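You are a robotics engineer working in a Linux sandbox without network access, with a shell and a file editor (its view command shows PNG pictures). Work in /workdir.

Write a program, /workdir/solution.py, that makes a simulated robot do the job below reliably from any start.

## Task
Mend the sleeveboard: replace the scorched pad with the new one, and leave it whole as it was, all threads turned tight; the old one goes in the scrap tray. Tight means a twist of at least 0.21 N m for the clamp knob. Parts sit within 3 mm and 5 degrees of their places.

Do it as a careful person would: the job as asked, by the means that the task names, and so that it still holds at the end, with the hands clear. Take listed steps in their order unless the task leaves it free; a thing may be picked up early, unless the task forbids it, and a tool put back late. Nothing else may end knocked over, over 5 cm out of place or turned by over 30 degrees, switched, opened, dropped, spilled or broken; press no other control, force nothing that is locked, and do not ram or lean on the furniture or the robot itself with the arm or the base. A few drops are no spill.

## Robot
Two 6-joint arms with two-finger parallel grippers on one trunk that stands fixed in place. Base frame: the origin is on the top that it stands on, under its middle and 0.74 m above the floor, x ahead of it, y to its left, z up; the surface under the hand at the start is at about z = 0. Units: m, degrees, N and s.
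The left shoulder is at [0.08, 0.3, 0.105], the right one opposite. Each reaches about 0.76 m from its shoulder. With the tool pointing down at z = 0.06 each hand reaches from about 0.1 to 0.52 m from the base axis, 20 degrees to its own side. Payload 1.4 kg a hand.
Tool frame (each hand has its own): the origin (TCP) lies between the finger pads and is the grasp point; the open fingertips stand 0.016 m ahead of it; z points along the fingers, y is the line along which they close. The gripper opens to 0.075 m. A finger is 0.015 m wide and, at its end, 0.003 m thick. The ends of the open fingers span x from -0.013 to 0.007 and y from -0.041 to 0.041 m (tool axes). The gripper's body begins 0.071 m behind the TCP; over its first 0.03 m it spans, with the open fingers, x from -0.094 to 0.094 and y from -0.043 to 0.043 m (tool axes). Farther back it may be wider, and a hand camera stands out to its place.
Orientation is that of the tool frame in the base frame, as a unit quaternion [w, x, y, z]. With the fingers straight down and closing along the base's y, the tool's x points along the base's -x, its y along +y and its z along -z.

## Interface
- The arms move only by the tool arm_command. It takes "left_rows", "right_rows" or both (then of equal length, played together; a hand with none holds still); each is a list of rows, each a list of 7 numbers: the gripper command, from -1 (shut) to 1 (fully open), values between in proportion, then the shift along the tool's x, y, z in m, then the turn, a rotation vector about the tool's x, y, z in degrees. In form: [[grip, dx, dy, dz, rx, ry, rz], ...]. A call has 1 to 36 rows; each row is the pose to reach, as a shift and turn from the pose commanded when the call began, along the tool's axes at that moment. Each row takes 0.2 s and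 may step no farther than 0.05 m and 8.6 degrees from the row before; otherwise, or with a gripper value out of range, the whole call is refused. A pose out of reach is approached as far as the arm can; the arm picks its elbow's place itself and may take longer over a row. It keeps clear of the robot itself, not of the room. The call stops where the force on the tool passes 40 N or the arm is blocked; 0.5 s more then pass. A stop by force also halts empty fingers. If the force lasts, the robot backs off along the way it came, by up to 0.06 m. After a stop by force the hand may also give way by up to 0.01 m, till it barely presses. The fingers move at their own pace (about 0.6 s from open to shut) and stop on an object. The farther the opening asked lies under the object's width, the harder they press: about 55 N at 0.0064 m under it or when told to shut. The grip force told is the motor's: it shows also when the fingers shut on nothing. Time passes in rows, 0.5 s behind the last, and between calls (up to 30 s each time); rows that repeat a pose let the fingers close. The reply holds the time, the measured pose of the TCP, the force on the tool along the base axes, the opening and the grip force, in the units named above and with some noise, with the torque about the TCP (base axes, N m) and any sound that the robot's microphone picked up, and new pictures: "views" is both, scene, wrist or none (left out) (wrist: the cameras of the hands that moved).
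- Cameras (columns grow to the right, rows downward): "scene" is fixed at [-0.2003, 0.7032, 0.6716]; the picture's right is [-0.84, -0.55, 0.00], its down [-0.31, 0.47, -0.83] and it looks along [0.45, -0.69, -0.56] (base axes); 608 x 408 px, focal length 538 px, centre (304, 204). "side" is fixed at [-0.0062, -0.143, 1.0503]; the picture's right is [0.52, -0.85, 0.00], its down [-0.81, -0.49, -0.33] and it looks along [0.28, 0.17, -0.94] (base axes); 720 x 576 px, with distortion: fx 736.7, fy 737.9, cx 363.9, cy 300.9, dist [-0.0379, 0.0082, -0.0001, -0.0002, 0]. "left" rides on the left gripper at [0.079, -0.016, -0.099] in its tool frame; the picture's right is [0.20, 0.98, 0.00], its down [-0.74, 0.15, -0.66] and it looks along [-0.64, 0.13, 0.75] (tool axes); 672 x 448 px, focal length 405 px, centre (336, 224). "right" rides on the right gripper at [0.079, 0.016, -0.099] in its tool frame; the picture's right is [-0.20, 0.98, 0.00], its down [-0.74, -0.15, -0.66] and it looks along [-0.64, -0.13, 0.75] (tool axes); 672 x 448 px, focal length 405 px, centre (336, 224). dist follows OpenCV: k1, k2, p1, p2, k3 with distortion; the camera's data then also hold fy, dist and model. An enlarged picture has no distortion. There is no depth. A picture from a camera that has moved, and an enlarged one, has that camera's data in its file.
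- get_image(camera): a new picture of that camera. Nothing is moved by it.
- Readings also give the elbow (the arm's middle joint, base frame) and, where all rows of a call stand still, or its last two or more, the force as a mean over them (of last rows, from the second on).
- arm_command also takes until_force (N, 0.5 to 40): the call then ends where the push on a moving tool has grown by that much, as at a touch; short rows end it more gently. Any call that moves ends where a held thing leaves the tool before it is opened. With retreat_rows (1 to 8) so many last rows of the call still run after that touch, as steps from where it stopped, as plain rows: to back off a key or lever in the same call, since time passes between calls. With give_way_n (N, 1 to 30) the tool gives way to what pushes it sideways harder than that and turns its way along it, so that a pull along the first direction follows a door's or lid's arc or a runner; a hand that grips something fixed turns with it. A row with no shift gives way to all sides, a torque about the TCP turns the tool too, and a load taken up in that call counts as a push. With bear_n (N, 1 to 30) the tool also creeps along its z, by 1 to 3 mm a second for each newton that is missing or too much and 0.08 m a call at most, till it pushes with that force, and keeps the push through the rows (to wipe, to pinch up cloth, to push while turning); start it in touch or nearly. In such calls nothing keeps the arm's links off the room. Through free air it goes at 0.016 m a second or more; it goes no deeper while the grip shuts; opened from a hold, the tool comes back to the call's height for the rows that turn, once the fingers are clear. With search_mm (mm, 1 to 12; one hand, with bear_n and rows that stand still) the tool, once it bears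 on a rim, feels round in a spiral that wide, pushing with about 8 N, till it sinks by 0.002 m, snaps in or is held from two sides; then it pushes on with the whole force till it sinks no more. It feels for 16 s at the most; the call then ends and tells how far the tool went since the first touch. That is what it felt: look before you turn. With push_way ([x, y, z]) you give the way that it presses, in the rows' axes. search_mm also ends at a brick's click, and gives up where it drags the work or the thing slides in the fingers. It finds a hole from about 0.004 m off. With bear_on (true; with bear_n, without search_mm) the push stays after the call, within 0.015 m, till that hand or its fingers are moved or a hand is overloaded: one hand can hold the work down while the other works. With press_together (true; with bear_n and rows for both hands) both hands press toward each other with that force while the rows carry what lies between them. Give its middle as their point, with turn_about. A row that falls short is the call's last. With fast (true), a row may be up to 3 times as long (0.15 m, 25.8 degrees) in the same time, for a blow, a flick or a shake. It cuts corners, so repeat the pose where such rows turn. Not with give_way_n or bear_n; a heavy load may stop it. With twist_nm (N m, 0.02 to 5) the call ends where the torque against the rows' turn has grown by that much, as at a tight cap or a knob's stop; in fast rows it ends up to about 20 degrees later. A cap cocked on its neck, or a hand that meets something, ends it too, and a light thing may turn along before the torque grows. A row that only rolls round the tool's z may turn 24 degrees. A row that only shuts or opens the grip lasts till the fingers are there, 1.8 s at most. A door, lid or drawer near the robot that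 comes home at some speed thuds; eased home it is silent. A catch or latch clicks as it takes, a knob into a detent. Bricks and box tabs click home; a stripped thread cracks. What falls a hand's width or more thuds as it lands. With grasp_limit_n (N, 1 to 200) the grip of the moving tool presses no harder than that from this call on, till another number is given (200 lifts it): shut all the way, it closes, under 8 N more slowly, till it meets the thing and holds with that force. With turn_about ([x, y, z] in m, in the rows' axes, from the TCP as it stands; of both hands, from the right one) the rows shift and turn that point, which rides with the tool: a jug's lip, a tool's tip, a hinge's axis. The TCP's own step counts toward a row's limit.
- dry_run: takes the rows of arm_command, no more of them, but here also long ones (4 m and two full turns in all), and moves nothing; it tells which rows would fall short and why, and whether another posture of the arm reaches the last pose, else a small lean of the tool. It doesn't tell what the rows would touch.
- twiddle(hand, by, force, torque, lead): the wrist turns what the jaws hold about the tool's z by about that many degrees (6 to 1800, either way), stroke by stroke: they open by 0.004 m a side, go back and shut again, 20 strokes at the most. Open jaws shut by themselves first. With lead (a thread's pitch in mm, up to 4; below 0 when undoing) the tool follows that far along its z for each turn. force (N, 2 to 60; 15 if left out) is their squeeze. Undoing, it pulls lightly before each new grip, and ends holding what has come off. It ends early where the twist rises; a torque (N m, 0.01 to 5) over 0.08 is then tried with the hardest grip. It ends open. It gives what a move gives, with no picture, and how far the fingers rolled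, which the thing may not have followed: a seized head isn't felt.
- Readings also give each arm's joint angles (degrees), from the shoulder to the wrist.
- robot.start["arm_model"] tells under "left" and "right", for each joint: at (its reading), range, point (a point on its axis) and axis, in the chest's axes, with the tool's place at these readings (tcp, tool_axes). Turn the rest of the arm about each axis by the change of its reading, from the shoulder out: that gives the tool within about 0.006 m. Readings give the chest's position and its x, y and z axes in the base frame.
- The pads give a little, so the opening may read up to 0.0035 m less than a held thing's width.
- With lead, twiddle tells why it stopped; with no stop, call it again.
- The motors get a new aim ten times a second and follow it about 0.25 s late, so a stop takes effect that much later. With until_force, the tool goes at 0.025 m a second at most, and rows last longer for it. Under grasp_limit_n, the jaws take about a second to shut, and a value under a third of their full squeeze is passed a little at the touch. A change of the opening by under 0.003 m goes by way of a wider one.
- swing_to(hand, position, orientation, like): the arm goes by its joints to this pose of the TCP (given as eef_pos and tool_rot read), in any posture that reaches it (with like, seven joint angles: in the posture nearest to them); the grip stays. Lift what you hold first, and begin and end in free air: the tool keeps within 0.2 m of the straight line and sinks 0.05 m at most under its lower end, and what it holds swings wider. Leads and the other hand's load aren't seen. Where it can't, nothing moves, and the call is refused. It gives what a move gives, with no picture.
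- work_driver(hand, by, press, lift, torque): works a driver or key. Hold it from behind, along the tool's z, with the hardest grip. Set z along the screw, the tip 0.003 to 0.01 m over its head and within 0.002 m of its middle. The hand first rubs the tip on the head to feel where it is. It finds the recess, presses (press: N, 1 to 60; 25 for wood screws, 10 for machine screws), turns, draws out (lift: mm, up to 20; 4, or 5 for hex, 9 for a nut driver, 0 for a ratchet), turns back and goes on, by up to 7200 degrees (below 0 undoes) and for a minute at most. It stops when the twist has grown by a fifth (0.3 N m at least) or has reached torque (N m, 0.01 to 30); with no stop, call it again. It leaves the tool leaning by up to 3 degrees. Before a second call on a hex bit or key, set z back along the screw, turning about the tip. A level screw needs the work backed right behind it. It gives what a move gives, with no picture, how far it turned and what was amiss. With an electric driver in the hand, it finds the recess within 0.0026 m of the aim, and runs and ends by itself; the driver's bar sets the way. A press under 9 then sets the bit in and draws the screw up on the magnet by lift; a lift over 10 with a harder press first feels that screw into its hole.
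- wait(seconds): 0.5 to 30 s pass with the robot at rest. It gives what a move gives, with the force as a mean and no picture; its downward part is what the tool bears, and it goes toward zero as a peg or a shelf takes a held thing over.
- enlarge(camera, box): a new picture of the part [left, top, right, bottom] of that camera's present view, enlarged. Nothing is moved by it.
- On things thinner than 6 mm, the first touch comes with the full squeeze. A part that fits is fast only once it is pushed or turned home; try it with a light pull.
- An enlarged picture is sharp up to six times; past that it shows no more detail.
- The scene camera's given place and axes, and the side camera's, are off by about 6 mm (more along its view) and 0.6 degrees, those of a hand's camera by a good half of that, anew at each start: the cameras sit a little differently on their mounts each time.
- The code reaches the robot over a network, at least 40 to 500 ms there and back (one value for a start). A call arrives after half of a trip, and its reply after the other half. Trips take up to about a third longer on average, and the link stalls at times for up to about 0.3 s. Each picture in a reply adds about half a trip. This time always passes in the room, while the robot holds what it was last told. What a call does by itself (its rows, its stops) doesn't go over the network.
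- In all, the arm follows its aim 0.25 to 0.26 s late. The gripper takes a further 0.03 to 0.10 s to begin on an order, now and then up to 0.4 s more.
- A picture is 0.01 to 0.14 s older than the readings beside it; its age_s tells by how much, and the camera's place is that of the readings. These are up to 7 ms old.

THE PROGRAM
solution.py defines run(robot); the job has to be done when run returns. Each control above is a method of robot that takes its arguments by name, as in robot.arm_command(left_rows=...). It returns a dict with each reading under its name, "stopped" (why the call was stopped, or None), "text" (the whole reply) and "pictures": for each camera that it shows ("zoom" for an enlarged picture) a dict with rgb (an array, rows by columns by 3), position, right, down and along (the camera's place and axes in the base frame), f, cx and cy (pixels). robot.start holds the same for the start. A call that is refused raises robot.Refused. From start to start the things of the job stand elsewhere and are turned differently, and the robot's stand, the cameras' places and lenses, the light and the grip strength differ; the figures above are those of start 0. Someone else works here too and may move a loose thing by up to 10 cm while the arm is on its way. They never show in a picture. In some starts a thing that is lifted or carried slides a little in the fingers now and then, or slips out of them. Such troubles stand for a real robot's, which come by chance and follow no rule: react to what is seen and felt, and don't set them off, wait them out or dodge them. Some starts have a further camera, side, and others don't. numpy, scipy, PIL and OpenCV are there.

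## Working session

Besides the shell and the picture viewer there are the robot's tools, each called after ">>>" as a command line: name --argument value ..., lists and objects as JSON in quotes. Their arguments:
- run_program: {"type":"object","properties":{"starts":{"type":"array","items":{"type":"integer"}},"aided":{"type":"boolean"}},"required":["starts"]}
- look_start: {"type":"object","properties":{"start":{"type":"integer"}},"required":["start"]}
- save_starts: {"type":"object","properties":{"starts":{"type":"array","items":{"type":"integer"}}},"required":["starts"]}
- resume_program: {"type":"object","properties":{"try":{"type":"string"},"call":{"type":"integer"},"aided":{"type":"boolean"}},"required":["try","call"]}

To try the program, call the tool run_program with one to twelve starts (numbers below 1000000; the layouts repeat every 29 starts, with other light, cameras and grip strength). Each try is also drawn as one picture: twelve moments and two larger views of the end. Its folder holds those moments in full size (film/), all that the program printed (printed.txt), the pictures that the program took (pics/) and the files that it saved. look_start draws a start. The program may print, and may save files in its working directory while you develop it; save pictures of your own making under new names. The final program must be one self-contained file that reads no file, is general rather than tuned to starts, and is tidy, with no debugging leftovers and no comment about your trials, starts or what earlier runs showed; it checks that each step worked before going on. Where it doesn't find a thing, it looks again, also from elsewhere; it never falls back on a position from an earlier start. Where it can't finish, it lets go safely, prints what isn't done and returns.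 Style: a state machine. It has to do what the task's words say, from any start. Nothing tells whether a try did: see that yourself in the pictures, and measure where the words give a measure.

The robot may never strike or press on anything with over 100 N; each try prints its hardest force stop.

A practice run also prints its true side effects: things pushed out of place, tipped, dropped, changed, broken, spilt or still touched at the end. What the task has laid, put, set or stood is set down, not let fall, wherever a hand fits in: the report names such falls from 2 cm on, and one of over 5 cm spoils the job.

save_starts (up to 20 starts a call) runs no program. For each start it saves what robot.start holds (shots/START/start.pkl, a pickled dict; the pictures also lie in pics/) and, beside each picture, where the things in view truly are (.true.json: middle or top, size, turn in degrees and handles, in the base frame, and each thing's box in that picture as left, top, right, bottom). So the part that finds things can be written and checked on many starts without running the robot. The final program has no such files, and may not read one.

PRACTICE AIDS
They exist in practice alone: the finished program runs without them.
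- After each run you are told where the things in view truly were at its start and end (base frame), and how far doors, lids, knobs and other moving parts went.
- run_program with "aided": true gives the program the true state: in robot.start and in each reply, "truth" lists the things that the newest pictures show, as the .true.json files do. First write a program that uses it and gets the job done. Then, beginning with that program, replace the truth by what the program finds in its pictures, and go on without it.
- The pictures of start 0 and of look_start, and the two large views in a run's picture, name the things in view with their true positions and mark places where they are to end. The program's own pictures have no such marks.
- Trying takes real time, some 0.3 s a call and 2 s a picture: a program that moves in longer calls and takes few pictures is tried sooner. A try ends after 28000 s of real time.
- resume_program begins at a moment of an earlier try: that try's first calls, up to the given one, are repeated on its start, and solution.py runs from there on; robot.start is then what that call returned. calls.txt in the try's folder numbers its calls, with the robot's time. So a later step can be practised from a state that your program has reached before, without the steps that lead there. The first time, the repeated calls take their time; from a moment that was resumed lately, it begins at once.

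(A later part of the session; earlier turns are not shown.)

```bash
cd /workdir; cat src/40_world.py src/50_arm.py
```

```text
# ---------------------------------------------------------------- what is known

JOINT_OFFSET = np.diag((np.array([1.3, 1.3, 1.2, 1.6, 2.2, 4.0]) * DEG) ** 2)
JOINT_DRIFT = np.diag((np.array([0.12, 0.1, 0.1, 0.18, 0.2, 0.18]) * DEG) ** 2)
LOST = "lost"


class World:
    """A Kalman filter over the errors of the arms' feet and joints, and the poses of cameras and things.

    Each camera and thing has a parent that carries it: a hand, another thing, None for the table, or LOST.
    """

    def __init__(self):
        self.x, self.P = np.zeros(0), np.zeros((0, 0))
        self.slots, self.parents, self.bases, self.arms = {}, {}, {}, {}
        self.renew("trunk", spread(6, np.array([0.5, 1.2, 2])))

    def renew(self, key, cov):
        if key not in self.slots:
            self.slots[key] = slice(len(self.x), len(self.x) + 6)
            self.x, self.P = np.pad(self.x, (0, 6)), np.pad(self.P, (0, 6))
        slot = self.slots[key]
        self.x[slot] = self.P[slot] = self.P[:, slot] = 0
        self.P[slot, slot] = cov

    def add_arm(self, arm):
        self.arms[arm.side] = arm
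        self.renew((arm.side, "foot"), spread(3, 0.35))
        self.renew((arm.side, "offset"), JOINT_OFFSET)
        self.renew((arm.side, "drift"), JOINT_DRIFT)

    def put(self, name, parent, T, cov):
        self.parents[name], self.bases[name] = parent, T
        self.renew(name, cov)

    def forget(self, name):
        """The thing is no longer known to be anywhere; its place stays that where it was last."""
        self.put(name, LOST, self.place(name), spread(1, 1))

    def known(self, name):
        return name is None or name in self.arms or name in self.parents and self.known(self.parents[name])

    def things(self):
        return [name for name in SHAPES if self.known(name)]

    def children(self, parent):
        return [name for name in SHAPES if self.parents.get(name, LOST) == parent]

    def joint_error(self, side, x):
        return x[..., self.slots[side, "offset"]] + x[..., self.slots[side, "drift"]]

    def stand(self, side, x):
        """Takes poses from where an arm's model has its foot to where that truly stands."""
        foot = pose(self.arms[side].chain.foot)
        return twist(x[..., self.slots["trunk"]]) @ foot @ twist(x[..., self.slots[side, "foot"]]) @ inv(foot)

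    def drift(self, side, travel):
        """The part of the joint errors that depends on the posture fades as the arm moves on."""
        slot, kept = self.slots[side, "drift"], np.exp(-travel / (20 * DEG))
        self.x[slot] *= kept
        self.P[slot] *= kept
        self.P[:, slot] *= kept
        self.P[slot, slot] += (1 - kept ** 2) * JOINT_DRIFT

    def local(self, name, x=None):
        return self.bases[name] @ twist((self.x if x is None else x)[..., self.slots[name]])

    def place(self, name, x=None):
        x = self.x if x is None else x
        if name in (None, LOST):
            return np.eye(4)
        if name in self.arms:
            arm = self.arms[name]
            return self.stand(name, x) @ arm.chain.tool(arm.q + arm.slack + self.joint_error(name, x))
        return self.place(self.parents[name], x) @ self.local(name, x)

    def between(self, a, b):
        """The pose of b in the frame of a, and how it changes with the filter's state."""
        xs = self.x + 1e-5 * np.eye(len(self.x) + 1, len(self.x), -1)
        T = inv(self.place(a, xs)) @ self.place(b, xs)
        return T[0], untwist(inv(T[0]) @ T[1:]).T / 1e-5

    def doubt(self, name):
        """The standard deviations of a pose in its parent's frame."""
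        return np.sqrt(np.diag(self.P)[self.slots[name]])

    def doubt_between(self, a, b):
        """The standard deviation of the level place of b as seen from a."""
        H = self.between(a, b)[1][:2]
        return np.sqrt(np.trace(H @ self.P @ H.T))

    def observe(self, a, b, T, information, pull=0.0, noise=0.0):
        """Takes in that b stands at T in the frame of a; pull is the slope that the evidence still has there."""
        before = self.x
        for _ in range(3):
            guess, H = self.between(a, b)
            gain = self.P @ H.T @ np.linalg.inv(np.eye(6) + information @ (H @ self.P @ H.T + noise))
            self.x = before + gain @ (information @ (untwist(inv(guess) @ T) + H @ (self.x - before)) + pull)
        self.P = self.P - gain @ information @ H @ self.P
        self.P = (self.P + self.P.T) / 2

    def attach(self, name, parent):
        self.bases[name], H = self.between(parent, name)
        change = np.eye(len(self.x))
        change[self.slots[name]] = H
        self.P = change @ self.P @ change.T
        self.x[self.slots[name]], self.parents[name] = 0, parent

    def loosen(self, name, cov):
        self.P[self.slots[name], self.slots[name]] += cov


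# ---------------------------------------------------------------- moving an arm

OPEN = 0.075
DOWN = pose(turn=np.diag([-1.0, 1.0, -1.0]))
BACKLASH = np.array([0.17, 0, 0, 0, 0, 0]) * DEG
FRICTION = np.array([0.25, 0.48, 0.45, 0.36, 0.26, 0.33]) * DEG


class Trouble(Exception):
    """A step did not give what it should."""


class Arm:
    """Moves one arm through true joint angles, making up for the joints' offsets, friction and backlash."""

    def __init__(self, robot, world, side):
        self.robot, self.world, self.side = robot, world, side
        self.outward = 1 if side == "left" else -1
        self.chain = Chain(robot.start["arm_model"][side], np.array(robot.start["chest position"]))
        self.q = self.aim = self.chain.joints(self.reading(robot.start))
        self.slack, self.sag, self.friction = np.zeros(6), np.zeros(6), FRICTION
        self.grip = 1.0
        world.add_arm(self)
        self.note(robot.start)

    def reading(self, reply):
        turn = Rotation.from_quat(np.roll(reply[self.side + "_tool_rot"], -1))
        return pose(reply[self.side + "_eef_pos"], turn.as_matrix())

    def note(self, reply, passed=()):
        """Takes in a reply's readings; passed are the motor angles on the way there."""
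        q = self.chain.joints(self.reading(reply))
        for step in np.diff([self.q, *passed, q], axis=0):
            self.slack = np.clip(self.slack - step, -BACKLASH, BACKLASH)
        self.world.drift(self.side, np.abs(q - self.q).max())
        self.q, self.opening = q, reply[self.side + "_opening"]
        self.force, self.torque = (np.array(reply[f"{self.side}_wrist_{key}"]) for key in ("force", "torque"))

    @property
    def error(self):
        return self.world.joint_error(self.side, self.world.x)

    @property
    def angles(self):
        return self.q + self.slack + self.error

    @property
    def tool(self):
        return self.world.place(self.side)

    @property
    def held(self):
        return next(iter(self.world.children(self.side)), None)

    @property
    def stand(self):
        return self.world.stand(self.side, self.world.x)

    def joints(self, T):
        return self.chain.joints(inv(self.stand) @ T)

    def tool_at(self, angles):
        return self.stand @ self.chain.tool(angles)

    def bones(self, angles):
        return carry(self.stand, self.chain.bones(angles))

    def room(self, angles):
        """The joints' ranges hold both for their true angles and for their readings."""
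        return np.minimum(self.chain.room(angles), self.chain.room(angles - self.error))

    def easy_lag(self, share=1.0):
        """The motors' lag behind their aim, without what goes into a push."""
        return self.sag + share * np.clip(self.aim - self.q - self.sag, -self.friction, self.friction)

    def play(self, path, free=True, **options):
        """Plays rows of true joint angles and tells whether they ran to their end.

        In free air the joints' sag and friction are learned anew. In touch they are kept, so that the push stays known.
        """
        for start in range(0, len(path), 35):
            part = path[start:start + 35]
            way, ways, last = np.zeros(6), [], self.angles
            for angles in part:
                moves = np.abs(angles - last) > 0.05 * DEG
                way, last = np.where(moves, np.sign(angles - last), way), np.where(moves, angles, last)
                ways.append(way)
            ways = np.array(ways)
            motors = part - self.error + np.where(ways, ways * BACKLASH, -self.slack)
            idle = self.aim - self.q if free else self.easy_lag()
            aims = motors + np.where(ways, self.sag + ways * self.friction, idle)
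            aims = np.clip(aims, self.chain.limits[0] + 0.3 * DEG, self.chain.limits[1] - 0.3 * DEG)
            if not self.send(np.vstack([aims, aims[-1]]), motors[:-1], **options):
                return False
            if free:
                miss = np.clip(self.aim - self.q - self.sag - way * self.friction, -0.8 * DEG, 0.8 * DEG) * np.abs(way)
                self.sag = self.sag + 0.6 * miss
                self.friction = np.clip(self.friction + 0.06 * way * miss, FRICTION / 2, FRICTION * 2)
        return True

    def send(self, aims, passed=(), **options):
        """Sends motor angles as rows, with more rows in between where a step would be too long."""
        longest = np.array([0.045, 8 * DEG]) * (3 if options.get("fast") else 1)
        ends = np.vstack([self.aim, aims])
        poses = self.chain.tool(ends)
        steps = np.linalg.norm(untwist(inv(poses[:-1]) @ poses[1:]).reshape(-1, 2, 3), axis=2)
        counts = (steps / longest).max(1).astype(int) + 1
        aims = np.vstack([np.linspace(a, b, n + 1)[1:] for a, b, n in zip(ends, ends[1:], counts)])
        for start in range(0, len(aims), 36):
            part = aims[start:start + 36]
            rows = untwist(inv(self.chain.tool(self.aim)) @ self.chain.tool(part)) / [1, 1, 1, DEG, DEG, DEG]
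            rows = np.c_[np.full(len(rows), self.grip), rows].round(6)
            reply = self.robot.arm_command(**{self.side + "_rows": rows.tolist()}, **options)
            self.stopped = reply["stopped"] or ("out of reach" in reply["text"] and "out of reach")
            self.note(reply, passed if not self.stopped and start + 36 >= len(aims) else ())
            self.aim = self.q if reply["stopped"] else self.q + self.sag if self.stopped else part[-1]
            if self.stopped:
                return False
        return True

    def pause(self):
        self.note(self.robot.wait(seconds=0.5))

    def ease(self):
        """Takes back the push with which the hand bears on something."""
        self.send((self.q + self.easy_lag(0.5))[None])

    def jaws(self, opening, limit=200):
        self.grip = float(np.clip(2 * opening / OPEN - 1, -1, 1))
        self.send(self.aim[None], grasp_limit_n=limit)

    def off(self, T):
        """How far the hand is from a pose; a turn counts by its effect a hand's width away."""
        miss = untwist(inv(self.tool) @ T)
        return np.linalg.norm(miss * [1, 1, 1, 0.06, 0.06, 0.06])

    def straight(self, T, step=0.012, free=True, **options):
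        start = self.tool
        turn = untwist(inv(start) @ T)[3:]
        n = int(max(np.linalg.norm(T[:3, 3] - start[:3, 3]) / step, np.linalg.norm(turn) / (6 * DEG), 1)) + 1
        share = np.linspace(0, 1, n + 1)[1:, None]
        poses = pose(start[:3, 3] + share * (T[:3, 3] - start[:3, 3]), start[:3, :3] @ rot(share * turn))
        return self.play(self.joints(poses), free, **options)

    def reach(self, T, within=0.0015, step=0.012):
        """Goes straight to a pose in free air and corrects until it is there."""
        if self.room(self.joints(T)) < -0.5 * DEG and within < 0.004:
            raise Trouble(f"the {self.side} arm's joints do not go that far")
        for attempt in range(6):
            if self.off(T) < within:
                return
            if attempt > 2 and self.off(T) > 0.008:
                break
            if not self.straight(T, step) and self.stopped != "out of reach":
                raise Trouble(f"the {self.side} arm was stopped: {self.stopped}")
        if self.off(T) > 3 * within + 0.003:
            raise Trouble(f"the {self.side} hand does not get to its place")
```

```bash
cd /workdir; cat src/70_plan.py
```

```text
# ---------------------------------------------------------------- planning

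HAND = np.array([(x, y, -0.071) for x in np.linspace(-0.094, 0.094, 7) for y in (-0.043, 0, 0.043)]
                + [(x, y, -0.04) for x in (-0.055, -0.025, 0.005) for y in (-0.05, 0.05)]
                + [(0.115, -0.04, -0.085), (0.115, 0, -0.085), (0.115, 0.04, -0.085), (0.115, 0, -0.135)]
                + [(x, y, -0.2) for x, y in disc(-0.044, 0.075, 6)])
TIPS = np.array([(-0.009, 0, 0.016), (0.007, 0, 0.016), (-0.034, 0.003, -0.016), (0.006, 0.006, -0.016)])
WIDTH = {"plate": 0.044, **dict.fromkeys(PADS, 0.056), **dict.fromkeys(KNOBS, 0.031)}
LIFT = {"plate": 0.034, **dict.fromkeys(PADS, 0.049), **dict.fromkeys(KNOBS, 0.027)}
STRAIGHT_LIFT = {**LIFT, **dict.fromkeys(KNOBS, 0.010)}
FOCUS = {"frame": (0.08, 0, 0.08), **dict.fromkeys(PADS, (-0.03, 0, 0.016))}
MAST = np.maximum(0.11 * (np.linalg.norm(GRID, axis=2) < 0.055), (np.abs(GRID[..., 1]) < 0.035) * (0.16 - 2 * GRID[..., 0]) * (GRID[..., 0] < 0.03))
REST = 35
DROOP = 9 * DEG
KNOB_YAWS = np.arange(0, 360, 5) * DEG


def tips(opening):
    return np.vstack([(TIPS + Y * opening / 2) * (1, side, 1) for side in (-1, 1)])


def leaning(x, y, z, heading, lean, roll=0.0):
    """The tool pointing down, leaned towards a heading and rolled about itself."""
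    return flat(x, y, z, heading) @ pose(turn=rot(np.multiply.outer(-lean, Y))) @ flat(yaw=roll) @ DOWN


def grasps_of(name):
    """The ways to hold a thing across its width, as tool poses in its frame, and what speaks against each."""
    spots = np.arange(-0.09, 0.02, 0.015) if name in PADS else [-0.002 * (name in KNOBS)]
    headings, leans = ([0], np.arange(0, 21, 4)) if name in KNOBS else ([0, 180], np.arange(-24, 25, 4))
    x, heading, lean = (a.ravel() for a in np.meshgrid(spots, np.array(headings) * DEG, leans * DEG))
    grasps = leaning(x, 0, 0, heading, lean) @ flat(z=-0.009)
    grasps[:, 2, 3] += 0.0025 - carry(grasps, TIPS)[..., 2].min(1)
    return grasps, (lean / (20 * DEG)) ** 2 + ((x + 0.015) / 0.06) ** 2


def squared(name, grasp):
    """A grasp as the shut fingers leave it: centred on the thing and square to its sides."""
    if name in KNOBS:
        grasp = flat(yaw=-yaw_of(grasp @ DOWN)) @ grasp
    way = np.sign(grasp[1, 1])
    return leaning(grasp[0, 3], 0, grasp[2, 3], np.arccos(way), np.arctan2(grasp[0, 2] * way, -grasp[2, 2]))


def drooped(grasps):
    """Grasps of a pad as they are once its nose has sunk in the fingers."""
    return pose(grasps[:, :3, 3], rot(Y * DROOP) @ grasps[:, :3, :3])


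def above(arm, tool, lift):
    """A tool pose lifted straight up; where the wrist can't bend that far, it leans outward as little as it must."""
    axis = unit(np.cross(tool[:3, 3] - arm.chain.foot, Z))
    tools = pose(tool[:3, 3] + lift * Z, rot(np.outer(np.arange(0, 30), axis) * DEG) @ tool[:3, :3])
    return tools[np.argmax(arm.room(arm.joints(tools)) > 1.5 * DEG)]


def lookout(arm, outward, roll=0.0):
    """A pose high over the table, at an angle round the arm's foot."""
    heading = arm.outward * outward * DEG
    x, y, _ = arm.chain.foot + rot(Z * heading) @ X * 0.22
    return above(arm, leaning(x, y, 0, heading, 6 * DEG, roll * DEG), 0.187)


def alike(name, T):
    """All poses that are as good as this one."""
    return T @ flat(yaw=KNOB_YAWS if name in KNOBS else np.zeros(1))


def outline_of(name):
    edges = SHAPES[name].edges
    foot = edges[edges[:, 2] == 0, :3]
    return foot[::max(1, len(foot) // (8 if name in KNOBS else 12 if name == "plate" else 28))]


class Planner:
    """Chooses grasps, places, viewpoints and paths on a map of the heights of all that stands on the table."""

    def __init__(self, world, eyes):
        self.world, self.eyes, self.random = world, eyes, np.random.default_rng(0)
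        self.origins = {}
        self.parked = {arm.side: self.drawn([(arm_shape(other, other.joints(lookout(other, REST))), np.eye(4))])
                       for arm, other in itertools.permutations(world.arms.values())}

    def drawn(self, shapes):
        heights = np.zeros(GRID.shape[:2], np.float32)
        for corners in sorted((carry(T, c) for shape, T in shapes for c in shape.corners), key=lambda c: c[:, 2].max()):
            cv2.fillConvexPoly(heights, cv2.convexHull(cells(corners).astype(np.int32)), float(corners[:, 2].max()))
        return heights

    def footprint(self, names, margin):
        covered = self.drawn([(SHAPES[name], self.world.place(name)) for name in names]) > 0
        return grow(covered.astype(np.uint8), margin / CELL) > 0

    def note_vacated(self, name):
        """The table is bare where a thing is being lifted from it, and the thing could go back there."""
        vacated = self.footprint([name], 0.025)
        self.eyes.bare[vacated] = self.eyes.seen[vacated] = 0.5
        self.origins[name] = self.world.place(name)

    def heights(self, arm=None, without=(), margin=0.010):
        """Known things stand at their heights. What was not seen bare is taken to be cluttered, and higher at the back."""
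        world, eyes, x = self.world, self.eyes, GRID[..., 0]
        things = {name: (SHAPES[name], world.place(name)) for name in world.things() if world.parents[name] not in world.arms}
        bare = (eyes.seen > 0.08) & (eyes.bare > 0.55 * eyes.seen) | self.footprint(things, 0.025)
        bare = (bare & ~self.footprint(world.children(LOST), 0.1)).astype(np.uint8)
        cluttered = 1 - grow(1 - grow(1 - grow(bare, 1), 4), 3)
        clutter = np.clip(0.06 + 1.8 * (x - 0.47), 0.06 if "frame" in things else 0.135, 0.3)
        shapes = [thing for name, thing in things.items() if name not in without]
        for other in world.arms.values() if arm else ():
            if other is not arm:
                shapes += [(arm_shape(other, other.angles), np.eye(4))]
                shapes += [(SHAPES[name], world.place(name)) for name in world.children(other.side)]
        heights = np.maximum(self.drawn(shapes), cluttered * clutter)
        return grow(np.maximum(heights, MAST).astype(np.float32), margin / CELL)

    @staticmethod
    def on_map(image, points):
        at = np.clip(cells(points), 0, np.array(image.shape[::-1]) - 1)
        return image[at[..., 1], at[..., 0]]

    def clearance(self, arm, angles, heights, points):
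        """How far the arm, with these points of the tool frame, stays above the map, away from itself and off its axis."""
        bones, points = arm.bones(angles), carry(arm.tool_at(angles), points)
        shoulder, upper = bones[..., :1, :], bones[..., 1:2, :] - bones[..., :1, :]
        along = np.clip(np.sum((points - shoulder) * upper, -1) / np.sum(upper ** 2, -1), -0.3, 1)
        own = np.linalg.norm(points - shoulder - along[..., None] * upper, axis=-1) - 0.036
        points = np.concatenate([points, shoulder + upper * np.linspace(0.3, 1, 4)[:, None] - 0.045 * Z], -2)
        off_axis = np.linalg.norm((bones[..., 3, :] - arm.chain.foot)[..., :2], axis=-1) - 0.085
        return np.min([(points[..., 2] - self.on_map(heights, points)).min(-1), own.min(-1), off_axis], 0)

    def carried(self, arm):
        """Points on the hand and on what it holds."""
        points = [HAND, tips(arm.opening)]
        return np.vstack(points + [carry(self.world.local(name), outline_of(name)) for name in self.world.children(arm.side)])

    def postures(self, arm, n, around, scatter):
        """Random joint angles within reach that put the hand above the things, round about a place."""
        uniform = lambda low, high: self.random.uniform(low, high, n)
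        out = around[..., :2] + self.random.normal(size=(n, 2)) * scatter - arm.chain.foot[:2]
        x, y = (arm.chain.foot[:2] + unit(out) * np.clip(np.linalg.norm(out, axis=1), 0.17, uniform(0.3, 0.44))[:, None]).T
        heading, lean, roll = np.arctan2(out[:, 1], out[:, 0]), uniform(0, 32) * DEG, uniform(-112, 112) * DEG
        angles = arm.joints(leaning(x, y, uniform(0.09, 0.25), heading, lean, roll))
        return angles[arm.room(angles) > 4 * DEG]

    def route(self, arm, goal):
        """Joint angles from here to the goal, by way of two postures that keep the hand and its load clear."""
        start, heights, points = arm.angles, self.heights(arm), self.carried(arm)
        clear = lambda angles: self.clearance(arm, angles, heights, points)
        weights = np.array([1, 1, 1, 0.6, 0.6, 0.7 if arm.held in PADS else 0.25])
        share = np.linspace(0, 1, int(np.clip(np.abs((goal - start) * weights).max() / (5 * DEG), 8, 24)))[1:, None]

        def rate(vias):
            ends = np.stack(np.broadcast_arrays(start, vias[:, 0], vias[:, 1], goal), 1)
            legs = np.diff(ends, axis=1)
            gaps = clear(ends[:, :3, None] + legs[:, :, None] * share)
            lengths = np.linalg.norm(legs * weights, axis=2)
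            near = (np.maximum(0, 0.03 - gaps) / 0.01) ** 3
            return lengths.sum(1) + (near.mean(2) * (lengths + 0.05)).sum(1) + 0.1 * near.max((1, 2)), gaps.min((1, 2))

        best = np.linspace(start, goal, 4)[None, 1:3]
        enough = min(0.022, clear(start) - 0.001, clear(goal) - 0.001)
        if rate(best)[1][0] < enough or min(clear(start), clear(goal)) < 0.022 and arm.off(arm.tool_at(goal)) > 0.07:
            places = arm.tool_at(np.linspace(start, goal, 600))[:, :3, 3]
            pool = self.postures(arm, 600, places, 0.06)
            pairs = self.random.integers(len(pool), size=(150, 2))
            vias = np.concatenate([best, pool[np.sort(pairs, axis=1)]])
            vias[1:, :, 5] = start[5] + (goal[5] - start[5]) * np.sort(self.random.uniform(size=(150, 2)), axis=1)
            for scatter in np.array([12, 8, 5, 3, 0]) * DEG:
                vias = vias[arm.room(vias).min(1) > min(3 * DEG, arm.room(best).min()) - 1e-9]
                top = vias[np.argsort(rate(vias)[0])[:6]]
                vias = np.concatenate([top, np.repeat(top, 16, 0) + self.random.normal(size=(16 * len(top), 2, 6)) * scatter])
            best = top[:1]
            if rate(best)[1][0] < min(0.004, enough - 0.004):
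                raise Trouble(f"the {arm.side} hand has no clear way")
        ends = [start, *best[0], goal]
        path = []
        for a, b in zip(ends, ends[1:]):
            tools = arm.tool_at(np.linspace(a, b, 9))
            sweep = np.linalg.norm(np.diff(carry(tools, points), axis=0), axis=2).sum(0).max()
            path.append(np.linspace(a, b, int(sweep / (0.025 if arm.held else 0.04)) + 2)[1:])
        return np.vstack(path)

    def vantage(self, arm, name, roll=None, tools=None):
        """The tool pose, of these or of any, from which the hand's camera learns most about a thing; or None."""
        world, camera, picture = self.world, arm.side + " camera", self.eyes.lenses[arm.side]
        focus = carry(world.place(name), FOCUS.get(name, (0, 0, 0.01)))
        angles = self.postures(arm, 4000, focus, 0.08) if tools is None else arm.joints(tools)
        seen = carry(inv(arm.tool_at(angles) @ world.local(camera)), focus[None])[:, 0]
        keep = (seen[:, 2] > 0.12) & (np.abs(seen[:, :2] / seen[:, 2:] + (0, 0.12)) < (0.55, 0.33)).all(1) | (tools is not None)
        keep &= (arm.room(angles) > 3 * DEG) & (self.clearance(arm, angles, self.heights(arm), self.carried(arm)) > 0.012)
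        angles, seen = angles[keep], seen[keep]
        effort = np.linalg.norm(angles - arm.angles, axis=1) * 0.3 if roll is None else np.abs(angles[:, 5] - roll) * 3
        names, shape = self.eyes.group(name)
        riding = [(fingers_shape(arm.opening), inv(world.local(camera)))]
        riding += [(SHAPES[held], riding[0][1] @ world.local(held)) for held in world.children(arm.side)]
        standing = [other for other in world.things() if other not in names and world.parents[other] != arm.side]
        best = (-np.inf, None)
        for k in np.argsort(effort + 5 * seen[:, 2] + self.random.uniform(size=len(seen)))[:20]:
            tool = arm.tool_at(angles[k])
            back = inv(tool @ world.local(camera))
            others = riding + [(SHAPES[other], back @ world.place(other)) for other in standing]
            edges = Edges(picture, shape, back @ world.place(name), others)
            if edges.n >= 25:
                information = edges.rate.T @ edges.rate * min(1, 60 / edges.n)
                gain = np.linalg.slogdet(np.eye(6) + information @ spread(2, 1))[1] / 2 + np.log(edges.n)
                best = max(best, (gain - effort[k], tool), key=lambda pair: pair[0])
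        return best[1]

    def handling(self, arm, name, poses, grasps):
        """What speaks against taking a thing from each pose, or bringing it there, with each grasp; inf rules it out."""
        tools = poses[:, None] @ grasps
        low, high = (arm.joints(shifted(tools, Z * z)) for z in (0, STRAIGHT_LIFT[name]))
        room = np.minimum(arm.room(low), arm.room(high))
        reach = np.linalg.norm((tools[..., :3, 3] - arm.chain.foot)[..., :2], axis=-1)
        ok = (room > 2 * DEG) & (reach > 0.11)
        cost = np.maximum(0, 2 - room / (3.5 * DEG)) ** 2 + (np.maximum(0, reach - 0.33) / 0.14) ** 2
        beneath = [name, "tray"] + (["frame", *self.world.children("frame")] if poses[0, 2, 3] > 0.05 else [])
        heights = np.maximum(self.heights(None, [name]), grow(self.parked[arm.side], 0.03 / CELL))
        body = self.clearance(arm, low[ok], heights, HAND)
        ends = carry(tools[ok], tips(WIDTH[name] + 0.016))
        blocked = (ends[..., 2] < self.on_map(self.heights(None, beneath, 0.005), ends)).mean(-1)
        cost[ok] += np.where(body > -0.005, (np.maximum(0, 0.02 - body) / 0.012) ** 2, np.inf) + 8 * blocked
        return np.where(ok, cost, np.inf)

    def onto(self, name, poses, costs=0.0):
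        """A goal: it gives, for an arm and its grasps, the cost of each and the pose that the thing is to get."""
        def goal(arm, grasps):
            if not len(poses):
                return np.full(len(grasps), np.inf), grasps
            cost = self.handling(arm, name, poses, grasps) + np.reshape(costs, (-1, 1))
            return cost.min(0), poses[cost.argmin(0)]
        return goal

    def strokes(self, arm, name, seat, grasps):
        """For each grasp of a knob on its seat: a cost, and the lowest and highest yaw of the longest stroke."""
        plans = []
        for costs in self.handling(arm, name, alike(name, seat), grasps).T:
            ok, run, best = np.tile(costs < 6, 2), 0, (0, 0)
            for k, good in enumerate(ok):
                run = (run + 1) * good
                best = max(best, (run - 1, k))
            sweep, high = np.array(best) * 5 * DEG
            plans.append((np.median(costs[ok[:len(costs)]]) + 12 / sweep if sweep > 40 * DEG else np.inf, high - sweep, high))
        return np.array(plans).T

    def onto_stud(self, name, seat):
        def goal(arm, grasps):
            cost, _, high = self.strokes(arm, name, seat, grasps)
            return cost, seat @ flat(yaw=high)
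        return goal

    def spots(self, name):
        """Poses in which a thing lies free on the bare table, and what speaks against each."""
        taken = self.heights(None, [name], 0) > 0
        taken |= (self.eyes.seen < 0.08) & ~self.footprint([name] * (self.world.parents[name] is None), 0.025)
        for arm in self.world.arms.values():
            taken |= np.linalg.norm(GRID - arm.chain.foot[:2], axis=2) < 0.09
        gaps = cv2.distanceTransform((~taken).astype(np.uint8), cv2.DIST_L2, 5) * CELL
        x, y, yaw = self.random.uniform((0.06, -0.55, -np.pi), (0.48, 0.55, np.pi), (12000, 3)).T
        poses = np.concatenate([self.origins.get(name, np.eye(4))[None], flat(x, y, 0, yaw)])
        gap = self.on_map(gaps, carry(poses, outline_of(name))).min(1)
        keep = np.flatnonzero(gap > 0.015)[:900]
        return poses[keep], (np.maximum(0, 0.06 - gap[keep]) / 0.025) ** 2

    def onto_table(self, name):
        poses, costs = self.spots(name)
        return self.onto(name, poses, costs + 4 * np.linalg.norm(poses[:, :2, 3] - self.world.place(name)[:2, 3], axis=1))

    def transfer(self, name, goal):
        """The arm and grasp that bring a thing to its goal; and, where one can't, a place to put it down between."""
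        grasps, against = grasps_of(name)
        here, arms = alike(name, self.world.place(name)), list(self.world.arms.values())
        taking = np.array([self.handling(arm, name, here, grasps) + against for arm in arms])
        ending = np.array([goal(arm, grasps)[0] for arm in arms])
        if name in PADS:
            ending = ending + np.clip([goal(arm, drooped(grasps))[0] for arm in arms] - np.minimum(ending, 99), 0, 3)
        total, spot = taking.min(1) + ending, None
        least = (taking.min() + (ending + against).min()) + 2.5
        if total.min() > least:
            poses, costs = self.spots(name)
            if len(poses):
                between = np.array([self.handling(arm, name, poses, grasps) for arm in arms])
                onward = (between + (ending + against)[:, None]).min((0, 2)) + 0.3 * costs
                relay = taking.min(1)[:, None] + between + onward[:, None] + 2.5
                if relay.min() < total.min():
                    best = np.unravel_index(relay.argmin(), relay.shape)[1]
                    total, spot = relay[:, best], poses[best]
        if not np.isfinite(total.min()):
            raise Trouble(f"no hand can bring the {name} to its place")
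        a, k = np.unravel_index(total.argmin(), total.shape)
        return arms[a], inv(here[0]) @ here[taking[a, :, k].argmin()] @ grasps[k], spot
```

```bash
cd /workdir; cat src/80_hands.py src/85_knobs.py
```

```text
# ---------------------------------------------------------------- handling things

SEATS = {"plate": flat(0.1, 0, PAD_TOP), **dict.fromkeys(PADS, flat(0.1, 0, WOOD_TOP)),
         **{knob: flat(x, 0, PLATE_TOP) for knob, x in zip(KNOBS, STUDS)}}
SEATED = spread(np.array([0.5, 0.5, 0.2]), np.array([0.1, 0.1, 0.7]))
GRIPPED = spread(np.array([1.0, 0.25, 0.8]), np.array([0.4, 1.5, 0.4]))
LAID = RESTING + spread(np.array([1.5, 1.5, 0]), np.array([0, 0, 1]))
PUSH = 0.004
IN_TRAY = flat(z=TRAY_FLOOR, yaw=np.array([0, np.pi])) @ flat(0.0975)
PECKS = np.array([(0, 0), (0, 0), (0, 2), (0, -2), (2, 0), (-2, 0), (2, 2), (-2, -2), (2, -2), (-2, 2)]) * MM


class Hands:
    """What the two arms can do: go, look, search, take, lay down and slip over the studs."""

    def __init__(self, robot):
        self.world = World()
        self.arms = [Arm(robot, self.world, side) for side in ("left", "right")]
        self.eyes = Eyes(robot, self.world)
        self.plan = Planner(self.world, self.eyes)

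    def travel(self, arm, T, within=0.004):
        if arm.off(T) > 0.015 and not arm.play(self.plan.route(arm, arm.joints(T))) and arm.stopped != "out of reach":
            raise Trouble(f"the {arm.side} arm was stopped: {arm.stopped}")
        arm.reach(T, within)

    def rest(self, arm):
        """Takes a hand out of the way; a pad in it is swung to the outside."""
        tools = [lookout(arm, REST, roll) for roll in ((-95, 95) if arm.held in PADS else (0,))]
        if arm.held in PADS:
            tools.sort(key=lambda tool: -arm.outward * carry(tool @ self.world.local(arm.held), -X)[1])
        if arm.off(tools[0]) > 0.04:
            self.travel(arm, tools[0])

    def go(self, arm, T, within=0.004):
        """Goes to a pose, with the other arm out of the way."""
        for other in self.arms:
            if other is not arm:
                self.rest(other)
        self.travel(arm, T, within)

    def rise(self, arm, lift):
        arm.reach(above(arm, arm.tool, lift), 0.003, step=0.008)

    def look(self, arm, *names):
        """Follows things with a hand's camera, the best seen first; tells of each whether it is there, or None."""
        view = self.eyes.view(arm.side)
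        names = sorted(filter(self.world.known, names), key=lambda name: -self.eyes.showing(view, name))
        there = {name: self.eyes.track(view, name) for name in names}
        self.eyes.note_table(view)
        return there

    def sight(self, arm, name, *others):
        """Makes sure of a thing with a hand's camera, which the others help to place, and if need be with the fixed ones."""
        there = [self.look(arm, *others, name).get(name)]
        vague = there[0] is None or name == "tray" or name == "frame" and self.world.doubt_between(arm.side, name) > 0.002
        if vague and self.world.known(name):
            there += [self.eyes.track(view, name) for view in self.eyes.overviews()]
        if there[0] is False or False in there and True not in there:
            self.world.forget(name)
        if not self.world.known(name) or True not in there:
            raise Trouble(f"the {name} is not seen where it was")

    def nearest_arms(self, name):
        place = self.world.place(name)[:3, 3]
        return sorted(self.arms, key=lambda arm: np.linalg.norm(place - arm.chain.foot) + bool(arm.held))

    def visit(self, name):
        """Takes a hand's camera to where it sees a thing well; gives that arm, or None."""
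        for arm in self.nearest_arms(name):
            tool = self.plan.vantage(arm, name)
            if tool is not None:
                self.go(arm, tool, 0.008)
                return arm
        return None

    def lookouts(self, name):
        """Brings the hands' cameras to one lookout after the other, the nearest to a thing's last place first."""
        last = self.world.place(name)[:2, 3]
        stops = [(arm, lookout(arm, outward, roll)) for arm in self.arms if not arm.held
                 for outward, roll in ((-70, 0), (-35, 0), (0, 0), (35, 0), (70, 0), (-20, 95), (-20, -95), (20, 95), (20, -95))]
        for arm, tool in sorted(stops, key=lambda stop: np.linalg.norm(carry(stop[1], (-0.14, 0, 0.17))[:2] - last)):
            self.go(arm, tool, 0.01)
            yield arm

    def find(self, views, name, refuted):
        """Looks for a thing in these views: on the table, and a part also on its seat, in the tray and on the board."""
        world, heights, hints = self.world, [0.0], []
        if world.known(name):
            hints.append((world.place(name), ROUGH + RESTING))
        if name in SEATS and world.place(name)[2, 3] > 0.002:
            hints.append((world.place("frame") @ SEATS[name], SEATED + spread(Z * 4 * (name in KNOBS), 0)))
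            heights.append(TRAY_FLOOR)
        if name in SMALL:
            tops = {"frame": WOOD_TOP, "plate": PLATE_TOP, **dict.fromkeys(PADS, PAD_TOP)}
            heights += [BASE_TOP, *{tops[part] for part in ("frame", *world.children("frame")) if part in tops and part != name}]
        return self.eyes.find(views, name, [z for z in heights if z < world.place(name)[2, 3] + 0.01], hints, refuted)

    def confirm(self, name, refuted):
        """Tells whether a find holds up in two looks from near by. The plate, with no colour of its own, has to fit well."""
        arm = self.visit(name)
        if arm is None or not self.find([self.eyes.view(arm.side), *self.eyes.overviews()], name, refuted):
            return False
        arm = self.visit(name)
        return arm is not None and self.eyes.track(self.eyes.view(arm.side), name, 0.72 if name == "plate" else 0.55)

    def search(self, name):
        """Looks for a thing with all cameras, from more and more places; tells whether it was found."""
        last, refuted = self.world.place(name), []
        for arm in itertools.chain([None], self.lookouts(name)):
            if self.find(self.eyes.overviews() + ([self.eyes.view(arm.side)] if arm else []), name, refuted):
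                found, sure = self.world.place(name), False
                try:
                    sure = self.confirm(name, refuted)
                finally:
                    if not sure:
                        self.world.put(name, LOST, last, ROUGH)
                if sure:
                    self.note_support(name)
                    return True
                refuted.append(found)
        return False

    def seated(self, name):
        """Whether a part sits over its studs; a knob may stand at any height on its thread."""
        miss = untwist(inv(self.world.place("frame") @ SEATS[name]) @ self.world.place(name))
        if name in KNOBS:
            return np.hypot(*miss[:2]) < 0.003 and -0.002 < miss[2] < 0.009
        return np.linalg.norm(miss[:3]) < 0.003 and np.linalg.norm(miss[3:]) < 5 * DEG

    def in_tray(self, name):
        if not self.world.known("tray"):
            return False
        points = carry(inv(self.world.place("tray")) @ self.world.place(name), outline_of(name))
        return bool((np.abs(points) < (0.180, 0.054, TRAY_FLOOR + 0.006)).all())

    def note_support(self, name):
        """A part that is seen on its seat, or the old pad in the tray, rides on that from now on."""
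        if name in SEATS and self.seated(name):
            self.world.attach(name, "frame")
        elif name == "old pad" and self.in_tray(name):
            self.world.attach(name, "tray")

    def holds(self, arm, name):
        return -0.0045 < arm.opening - WIDTH[name] < 0.002

    def hover(self, arm, name, grasp):
        """Brings the open fingers over a thing and looks until they stand right above the grasp."""
        over = lambda: above(arm, self.world.place(name) @ grasp, LIFT[name])
        arm.jaws(WIDTH[name] + (0.016 if name in KNOBS else 0.019))
        for _ in range(3):
            self.go(arm, over(), 0.001)
            self.sight(arm, name, "frame")
            if arm.off(over()) < 0.004:
                return
        raise Trouble(f"the {name} does not keep its place")

    def descend(self, arm, name, grasp):
        tool = self.world.place(name) @ grasp
        arm.straight(above(arm, tool, 0.6 * LIFT[name]), 0.006)
        if self.lower(arm, tool) > 0.0025:
            raise Trouble(f"the fingers meet something beside the {name}")
        arm.reach(tool, 0.001)

    def lower(self, arm, T):
        """Goes down to a pose, or till something holds the hand up; gives the height that is left."""
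        aim = left = arm.tool[2, 3] - T[2, 3]
        while left > 0.001 and left - aim < 3 * PUSH:
            step, before = min(PUSH, left), left
            aim -= step
            done = arm.straight(shifted(T, aim * Z), 0.002, free=False)
            left = arm.tool[2, 3] - T[2, 3]
            bears = left - aim > (0.8 if arm.force[2] > 2.5 else 1.7) * PUSH
            if not done or bears and before - left < 0.3 * step:
                break
        return left

    def take_over(self, arm, name):
        """From now on the thing rides in this hand."""
        T = inv(squared(name, inv(self.world.place(name)) @ arm.tool))
        self.world.put(name, arm.side, T, in_hand(T, GRIPPED))

    def check_hold(self, arm, *others):
        """Makes sure that the hand still has its thing, and tells whether the camera shows how that lies in it."""
        name = arm.held
        for _ in range(2):
            seen = self.look(arm, *others, name)[name]
            if not self.holds(arm, name):
                raise Trouble(f"the {name} has left the fingers")
            if seen is not False:
                return True
            self.world.loosen(name, in_hand(self.world.local(name), 4 * SLID))
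        return False

    def aim(self, arm):
        """Looks at the held part and the board together."""
        if not self.check_hold(arm):
            raise Trouble(f"the {arm.held} does not lie right in the fingers")
        self.sight(arm, "frame")

    def take(self, arm, name, grasp):
        self.hover(arm, name, grasp)
        self.descend(arm, name, grasp)
        arm.jaws(0)
        if not self.holds(arm, name):
            raise Trouble(f"the fingers did not close on the {name}")
        if self.world.place(name)[2, 3] < 0.002:
            self.plan.note_vacated(name)
        self.take_over(arm, name)
        self.withdraw(arm, LIFT[name])
        self.check_hold(arm)

    def destination(self, arm, goal):
        """The pose that a goal wants for the held thing; None if the hand, as it holds it, can't bring it there."""
        cost, poses = goal(arm, inv(self.world.local(arm.held))[None])
        return poses[0] if np.isfinite(cost[0]) else None

    def let_go(self, arm, parent, T, cov):
        """Opens the hand, which has just set its thing down at T in the parent's frame, and sees it lie there."""
        name = arm.held
        arm.ease()
        arm.jaws(WIDTH[name] + 0.016)
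        self.world.put(name, parent, T, cov)
        self.rise(arm, LIFT[name])
        self.sight(arm, name, "frame")

    def set_down(self, arm, tool):
        """Lowers the held thing till it bears on something; gives how far above this tool pose that is."""
        return self.lower(arm, shifted(tool, -1.5 * PUSH * Z)) - 1.5 * PUSH

    def lay(self, arm, T, on=None):
        """Lays the held thing down at T in the frame of the tray, or on the table."""
        world, name = self.world, arm.held
        tool = lambda: world.place(on) @ T @ inv(world.local(name))
        self.go(arm, above(arm, tool(), LIFT[name]), 0.002)
        self.check_hold(arm)
        if on:
            self.sight(arm, on)
        arm.reach(above(arm, tool(), LIFT[name]), 0.002)
        arm.straight(shifted(tool(), 0.022 * Z), 0.005)
        if self.set_down(arm, tool()) > 0.005:
            raise Trouble(f"something is in the way under the {name}")
        now = world.place(name)
        self.let_go(arm, None, flat(*now[:2, 3], T[2, 3], yaw_of(now)), LAID)
        self.note_support(name)

    def slip_on(self, arm):
        """Lowers the held pad or plate over the studs. It aims from beside them, where the part does not hide the board."""
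        world, name = self.world, arm.held
        over = STUD_TOP - SEATS[name][2, 3]
        tool = lambda x, y, z: world.place("frame") @ flat(x, y, z) @ SEATS[name] @ inv(world.local(name))
        for peck in PECKS:
            beside = self.plan.vantage(arm, "frame", tools=tool(0, np.linspace(-0.06, 0.06, 13), over + 0.016))
            self.go(arm, tool(0, 0, over + 0.016) if beside is None else beside, 0.002)
            self.aim(arm)
            arm.reach(tool(*peck, over + 0.012), 0.001, step=0.006)
            self.check_hold(arm, "frame")
            arm.reach(tool(*peck, over + 0.004), 0.0005, step=0.002)
            if self.lower(arm, tool(*peck, over - 0.006)) < 0.003 and self.set_down(arm, tool(0, 0, 0)) < 0.003:
                return self.let_go(arm, "frame", SEATS[name], SEATED)
            self.withdraw(arm, tool(0, 0, over + 0.012)[2, 3] - arm.tool[2, 3])
        raise Trouble(f"the {name} does not go over the studs")

    def withdraw(self, arm, lift):
        if not arm.straight(above(arm, arm.tool, lift), 0.004, free=False) and arm.stopped != "out of reach":
            raise Trouble(f"the {arm.side} hand could not be lifted: {arm.stopped}")


# ---------------------------------------------------------------- turning a knob

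FREE_RISE = STUD_TOP - PLATE_TOP
NEAR_SEAT = 0.0025
PULL = 0.003
TURN_GRIP, TWIST_GRIP = 30, 45
SEATING_TWIST, TIGHT_TWIST = 0.25, 0.5
TURNED = spread(np.array([0.1, 0.1, 0.5]), np.array([0.05, 0.05, 0.01]))


class Winder:
    """Turns a knob on its stud, stroke by stroke between two yaws. Rise is the knob's height over its seat."""

    def __init__(self, hands, arm, name, grasp):
        self.hands, self.world, self.arm, self.name, self.grasp = hands, hands.world, arm, name, grasp
        cost, self.low, self.high = hands.plan.strokes(arm, name, self.world.place("frame") @ SEATS[name], grasp[None])[:, 0]
        if not np.isfinite(cost):
            raise Trouble(f"the {arm.side} hand has no room to turn the {name}")
        self.rise = 0.0

    def tool(self, yaw, rise):
        return self.world.place("frame") @ SEATS[self.name] @ flat(z=rise, yaw=yaw) @ self.grasp

    def yaw(self):
        yaw, middle = yaw_of(inv(self.world.place("frame")) @ self.arm.tool @ inv(self.grasp)), (self.low + self.high) / 2
        return middle + wrap(yaw - middle)

    def swing(self, to, step, pitch=0.0, push=0.0, **options):
        """Carries the hand round the stud; tells whether it went unhindered. Where the arm can't follow, strokes shrink."""
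        arm, start = self.arm, self.yaw()
        yaws = np.linspace(start, to, int(abs(to - start) / step) + 2)[1:]
        rise = lambda yaw: np.clip(self.rise + (yaw - start) / (2 * np.pi) * pitch, 0, FREE_RISE)
        done = arm.play(arm.joints(self.tool(yaws, rise(yaws) - push)), not pitch, fast=bool(step > 8 * DEG), **options)
        self.rise = rise(self.yaw())
        if not done and arm.stopped == "out of reach":
            self.low, self.high = (self.low, self.yaw() - 5 * DEG) if to > start else (self.yaw() + 5 * DEG, self.high)
            if self.high - self.low < 30 * DEG:
                raise Trouble(f"the {arm.side} hand has no room to turn the {self.name}")
            return True
        return done

    def turn(self, to, push=0.0):
        """Turns the knob along its thread; tells whether it got there, or whether the twist rose before."""
        step = (7 if self.rise > NEAR_SEAT else 4.5) * DEG
        return self.swing(to, step, PITCH, push, twist_nm=SEATING_TWIST)

    def twist_by_steps(self, to):
        """Turns on in small steps with a firm grip and gives the twist after each, while the fingers stay on the knob."""
        arm, way = self.arm, np.sign(to - self.yaw())
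        arm.jaws(0, TWIST_GRIP)
        for yaw in np.arange(self.yaw(), to, way * 2 * DEG)[1:]:
            moved = arm.play(arm.joints(self.tool(np.array([yaw, yaw]), self.rise)), free=False)
            if not moved or np.linalg.norm((arm.tool - self.tool(self.yaw(), self.rise))[:2, 3]) > 0.005:
                return
            yield -way * arm.torque[2]

    def shut(self):
        self.arm.jaws(0, TURN_GRIP)
        if not self.hands.holds(self.arm, self.name):
            raise Trouble(f"the fingers did not close on the {self.name}")

    def on_stud(self):
        self.world.put(self.name, "frame", SEATS[self.name] @ flat(z=self.rise), TURNED)

    def open(self):
        self.arm.ease()
        self.arm.jaws(WIDTH[self.name] + 0.016)
        self.on_stud()

    def measure(self):
        """Looks at the board, and at how high the knob stands."""
        self.hands.sight(self.arm, self.name, "frame")
        self.rise = max(0.0, self.world.local(self.name)[2, 3] - PLATE_TOP)

    def begin(self, yaw):
        """Puts the open fingers round the knob."""
        self.rise = self.world.local(self.name)[2, 3] - PLATE_TOP
        self.on_stud()
        self.hands.hover(self.arm, self.name, flat(yaw=yaw) @ self.grasp)
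        self.hands.descend(self.arm, self.name, flat(yaw=yaw) @ self.grasp)
        self.measure()

    def regrip(self, yaw):
        """Opens the fingers and takes them back for the next stroke."""
        self.open()
        if not self.swing(yaw, 20 * DEG):
            raise Trouble(f"the open hand was stopped at the {self.name}: {self.arm.stopped}")
        self.measure()
        self.arm.reach(self.tool(self.yaw(), self.rise), 0.0012)

    def comes_off(self):
        """Pulls at the knob with a few newtons, and keeps hold of it if it follows."""
        arm, start = self.arm, self.arm.tool
        arm.straight(above(arm, start, 0.0065), 0.002, free=False)
        if arm.tool[2, 3] - start[2, 3] < 0.002:
            arm.straight(start, 0.003, free=False)
            return False
        self.world.put(self.name, arm.side, inv(self.grasp), in_hand(inv(self.grasp), GRIPPED))
        arm.jaws(0)
        return True

    def loosen(self):
        """Breaks a tight knob loose."""
        twists = []
        for twist_now in self.twist_by_steps(self.high):
            twists.append(twist_now)
            if len(twists) > 4 and max(twists[-2:]) < SEATING_TWIST:
                return

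    def undo(self):
        """Turns the knob off its stud and lifts it. At the thread's upper end it comes away only under a pull."""
        self.begin(self.low)
        for _ in range(int(4000 * DEG / (self.high - self.low))):
            self.shut()
            if not self.turn(self.high, -PULL * (self.rise > NEAR_SEAT)) and self.rise < NEAR_SEAT:
                self.loosen()
            if self.rise > FREE_RISE - NEAR_SEAT and self.comes_off():
                self.hands.rise(self.arm, 0.016)
                self.hands.check_hold(self.arm, "frame")
                return
            self.regrip(self.low)
        raise Trouble(f"the {self.name} does not come off")

    def start_thread(self):
        """Sets the held knob on its stud and turns it till a light pull shows that the thread has taken."""
        hands, arm = self.hands, self.arm
        for peck in PECKS[:6] / 2:
            tool = lambda rise: shifted(self.tool(self.high, rise), (*peck, 0))
            hands.go(arm, above(arm, tool(0), LIFT[self.name]), 0.002)
            for gap in (0.009, 0.003):
                hands.aim(arm)
                self.grasp = inv(self.world.local(self.name))
                arm.reach(tool(FREE_RISE + gap), 0.0005, step=0.003)
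            if hands.lower(arm, tool(FREE_RISE - PUSH)) > PUSH + 0.003:
                raise Trouble(f"something is in the way under the {self.name}")
            self.rise = FREE_RISE - 0.0006
            self.on_stud()
            arm.jaws(0, TURN_GRIP)
            self.turn(self.low, push=0.002)
            if not self.comes_off():
                self.open()
                hands.rise(arm, 0.02)
                return self.measure()
        raise Trouble(f"the thread of the {self.name} does not take")

    def twist_up(self):
        """Tells whether the twist goes on rising up to its mark, which allows for the joints' friction."""
        twists = [0.0]
        for twist_now in self.twist_by_steps(self.low):
            twists.append(twist_now)
            if min(twists[-2:]) > TIGHT_TWIST:
                return True
            if len(twists) > 12 and max(twists[-3:]) < 0.6 * SEATING_TWIST:
                break
        return False

    def screw_down(self):
        """One stroke down the thread; tells whether the knob is tight at its end."""
        for _ in range(3):
            if self.yaw() < self.low + 10 * DEG or self.turn(self.low):
                break
            if self.twist_up():
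                return True
        return False

    def tighten(self):
        """Runs the knob down till the twist rises, and turns it tight."""
        self.begin(self.high)
        for _ in range(int(4000 * DEG / (self.high - self.low))):
            self.shut()
            if self.screw_down():
                self.open()
                self.hands.rise(self.arm, LIFT[self.name])
                return self.measure()
            self.regrip(self.high)
        raise Trouble(f"the {self.name} does not get tight")
```

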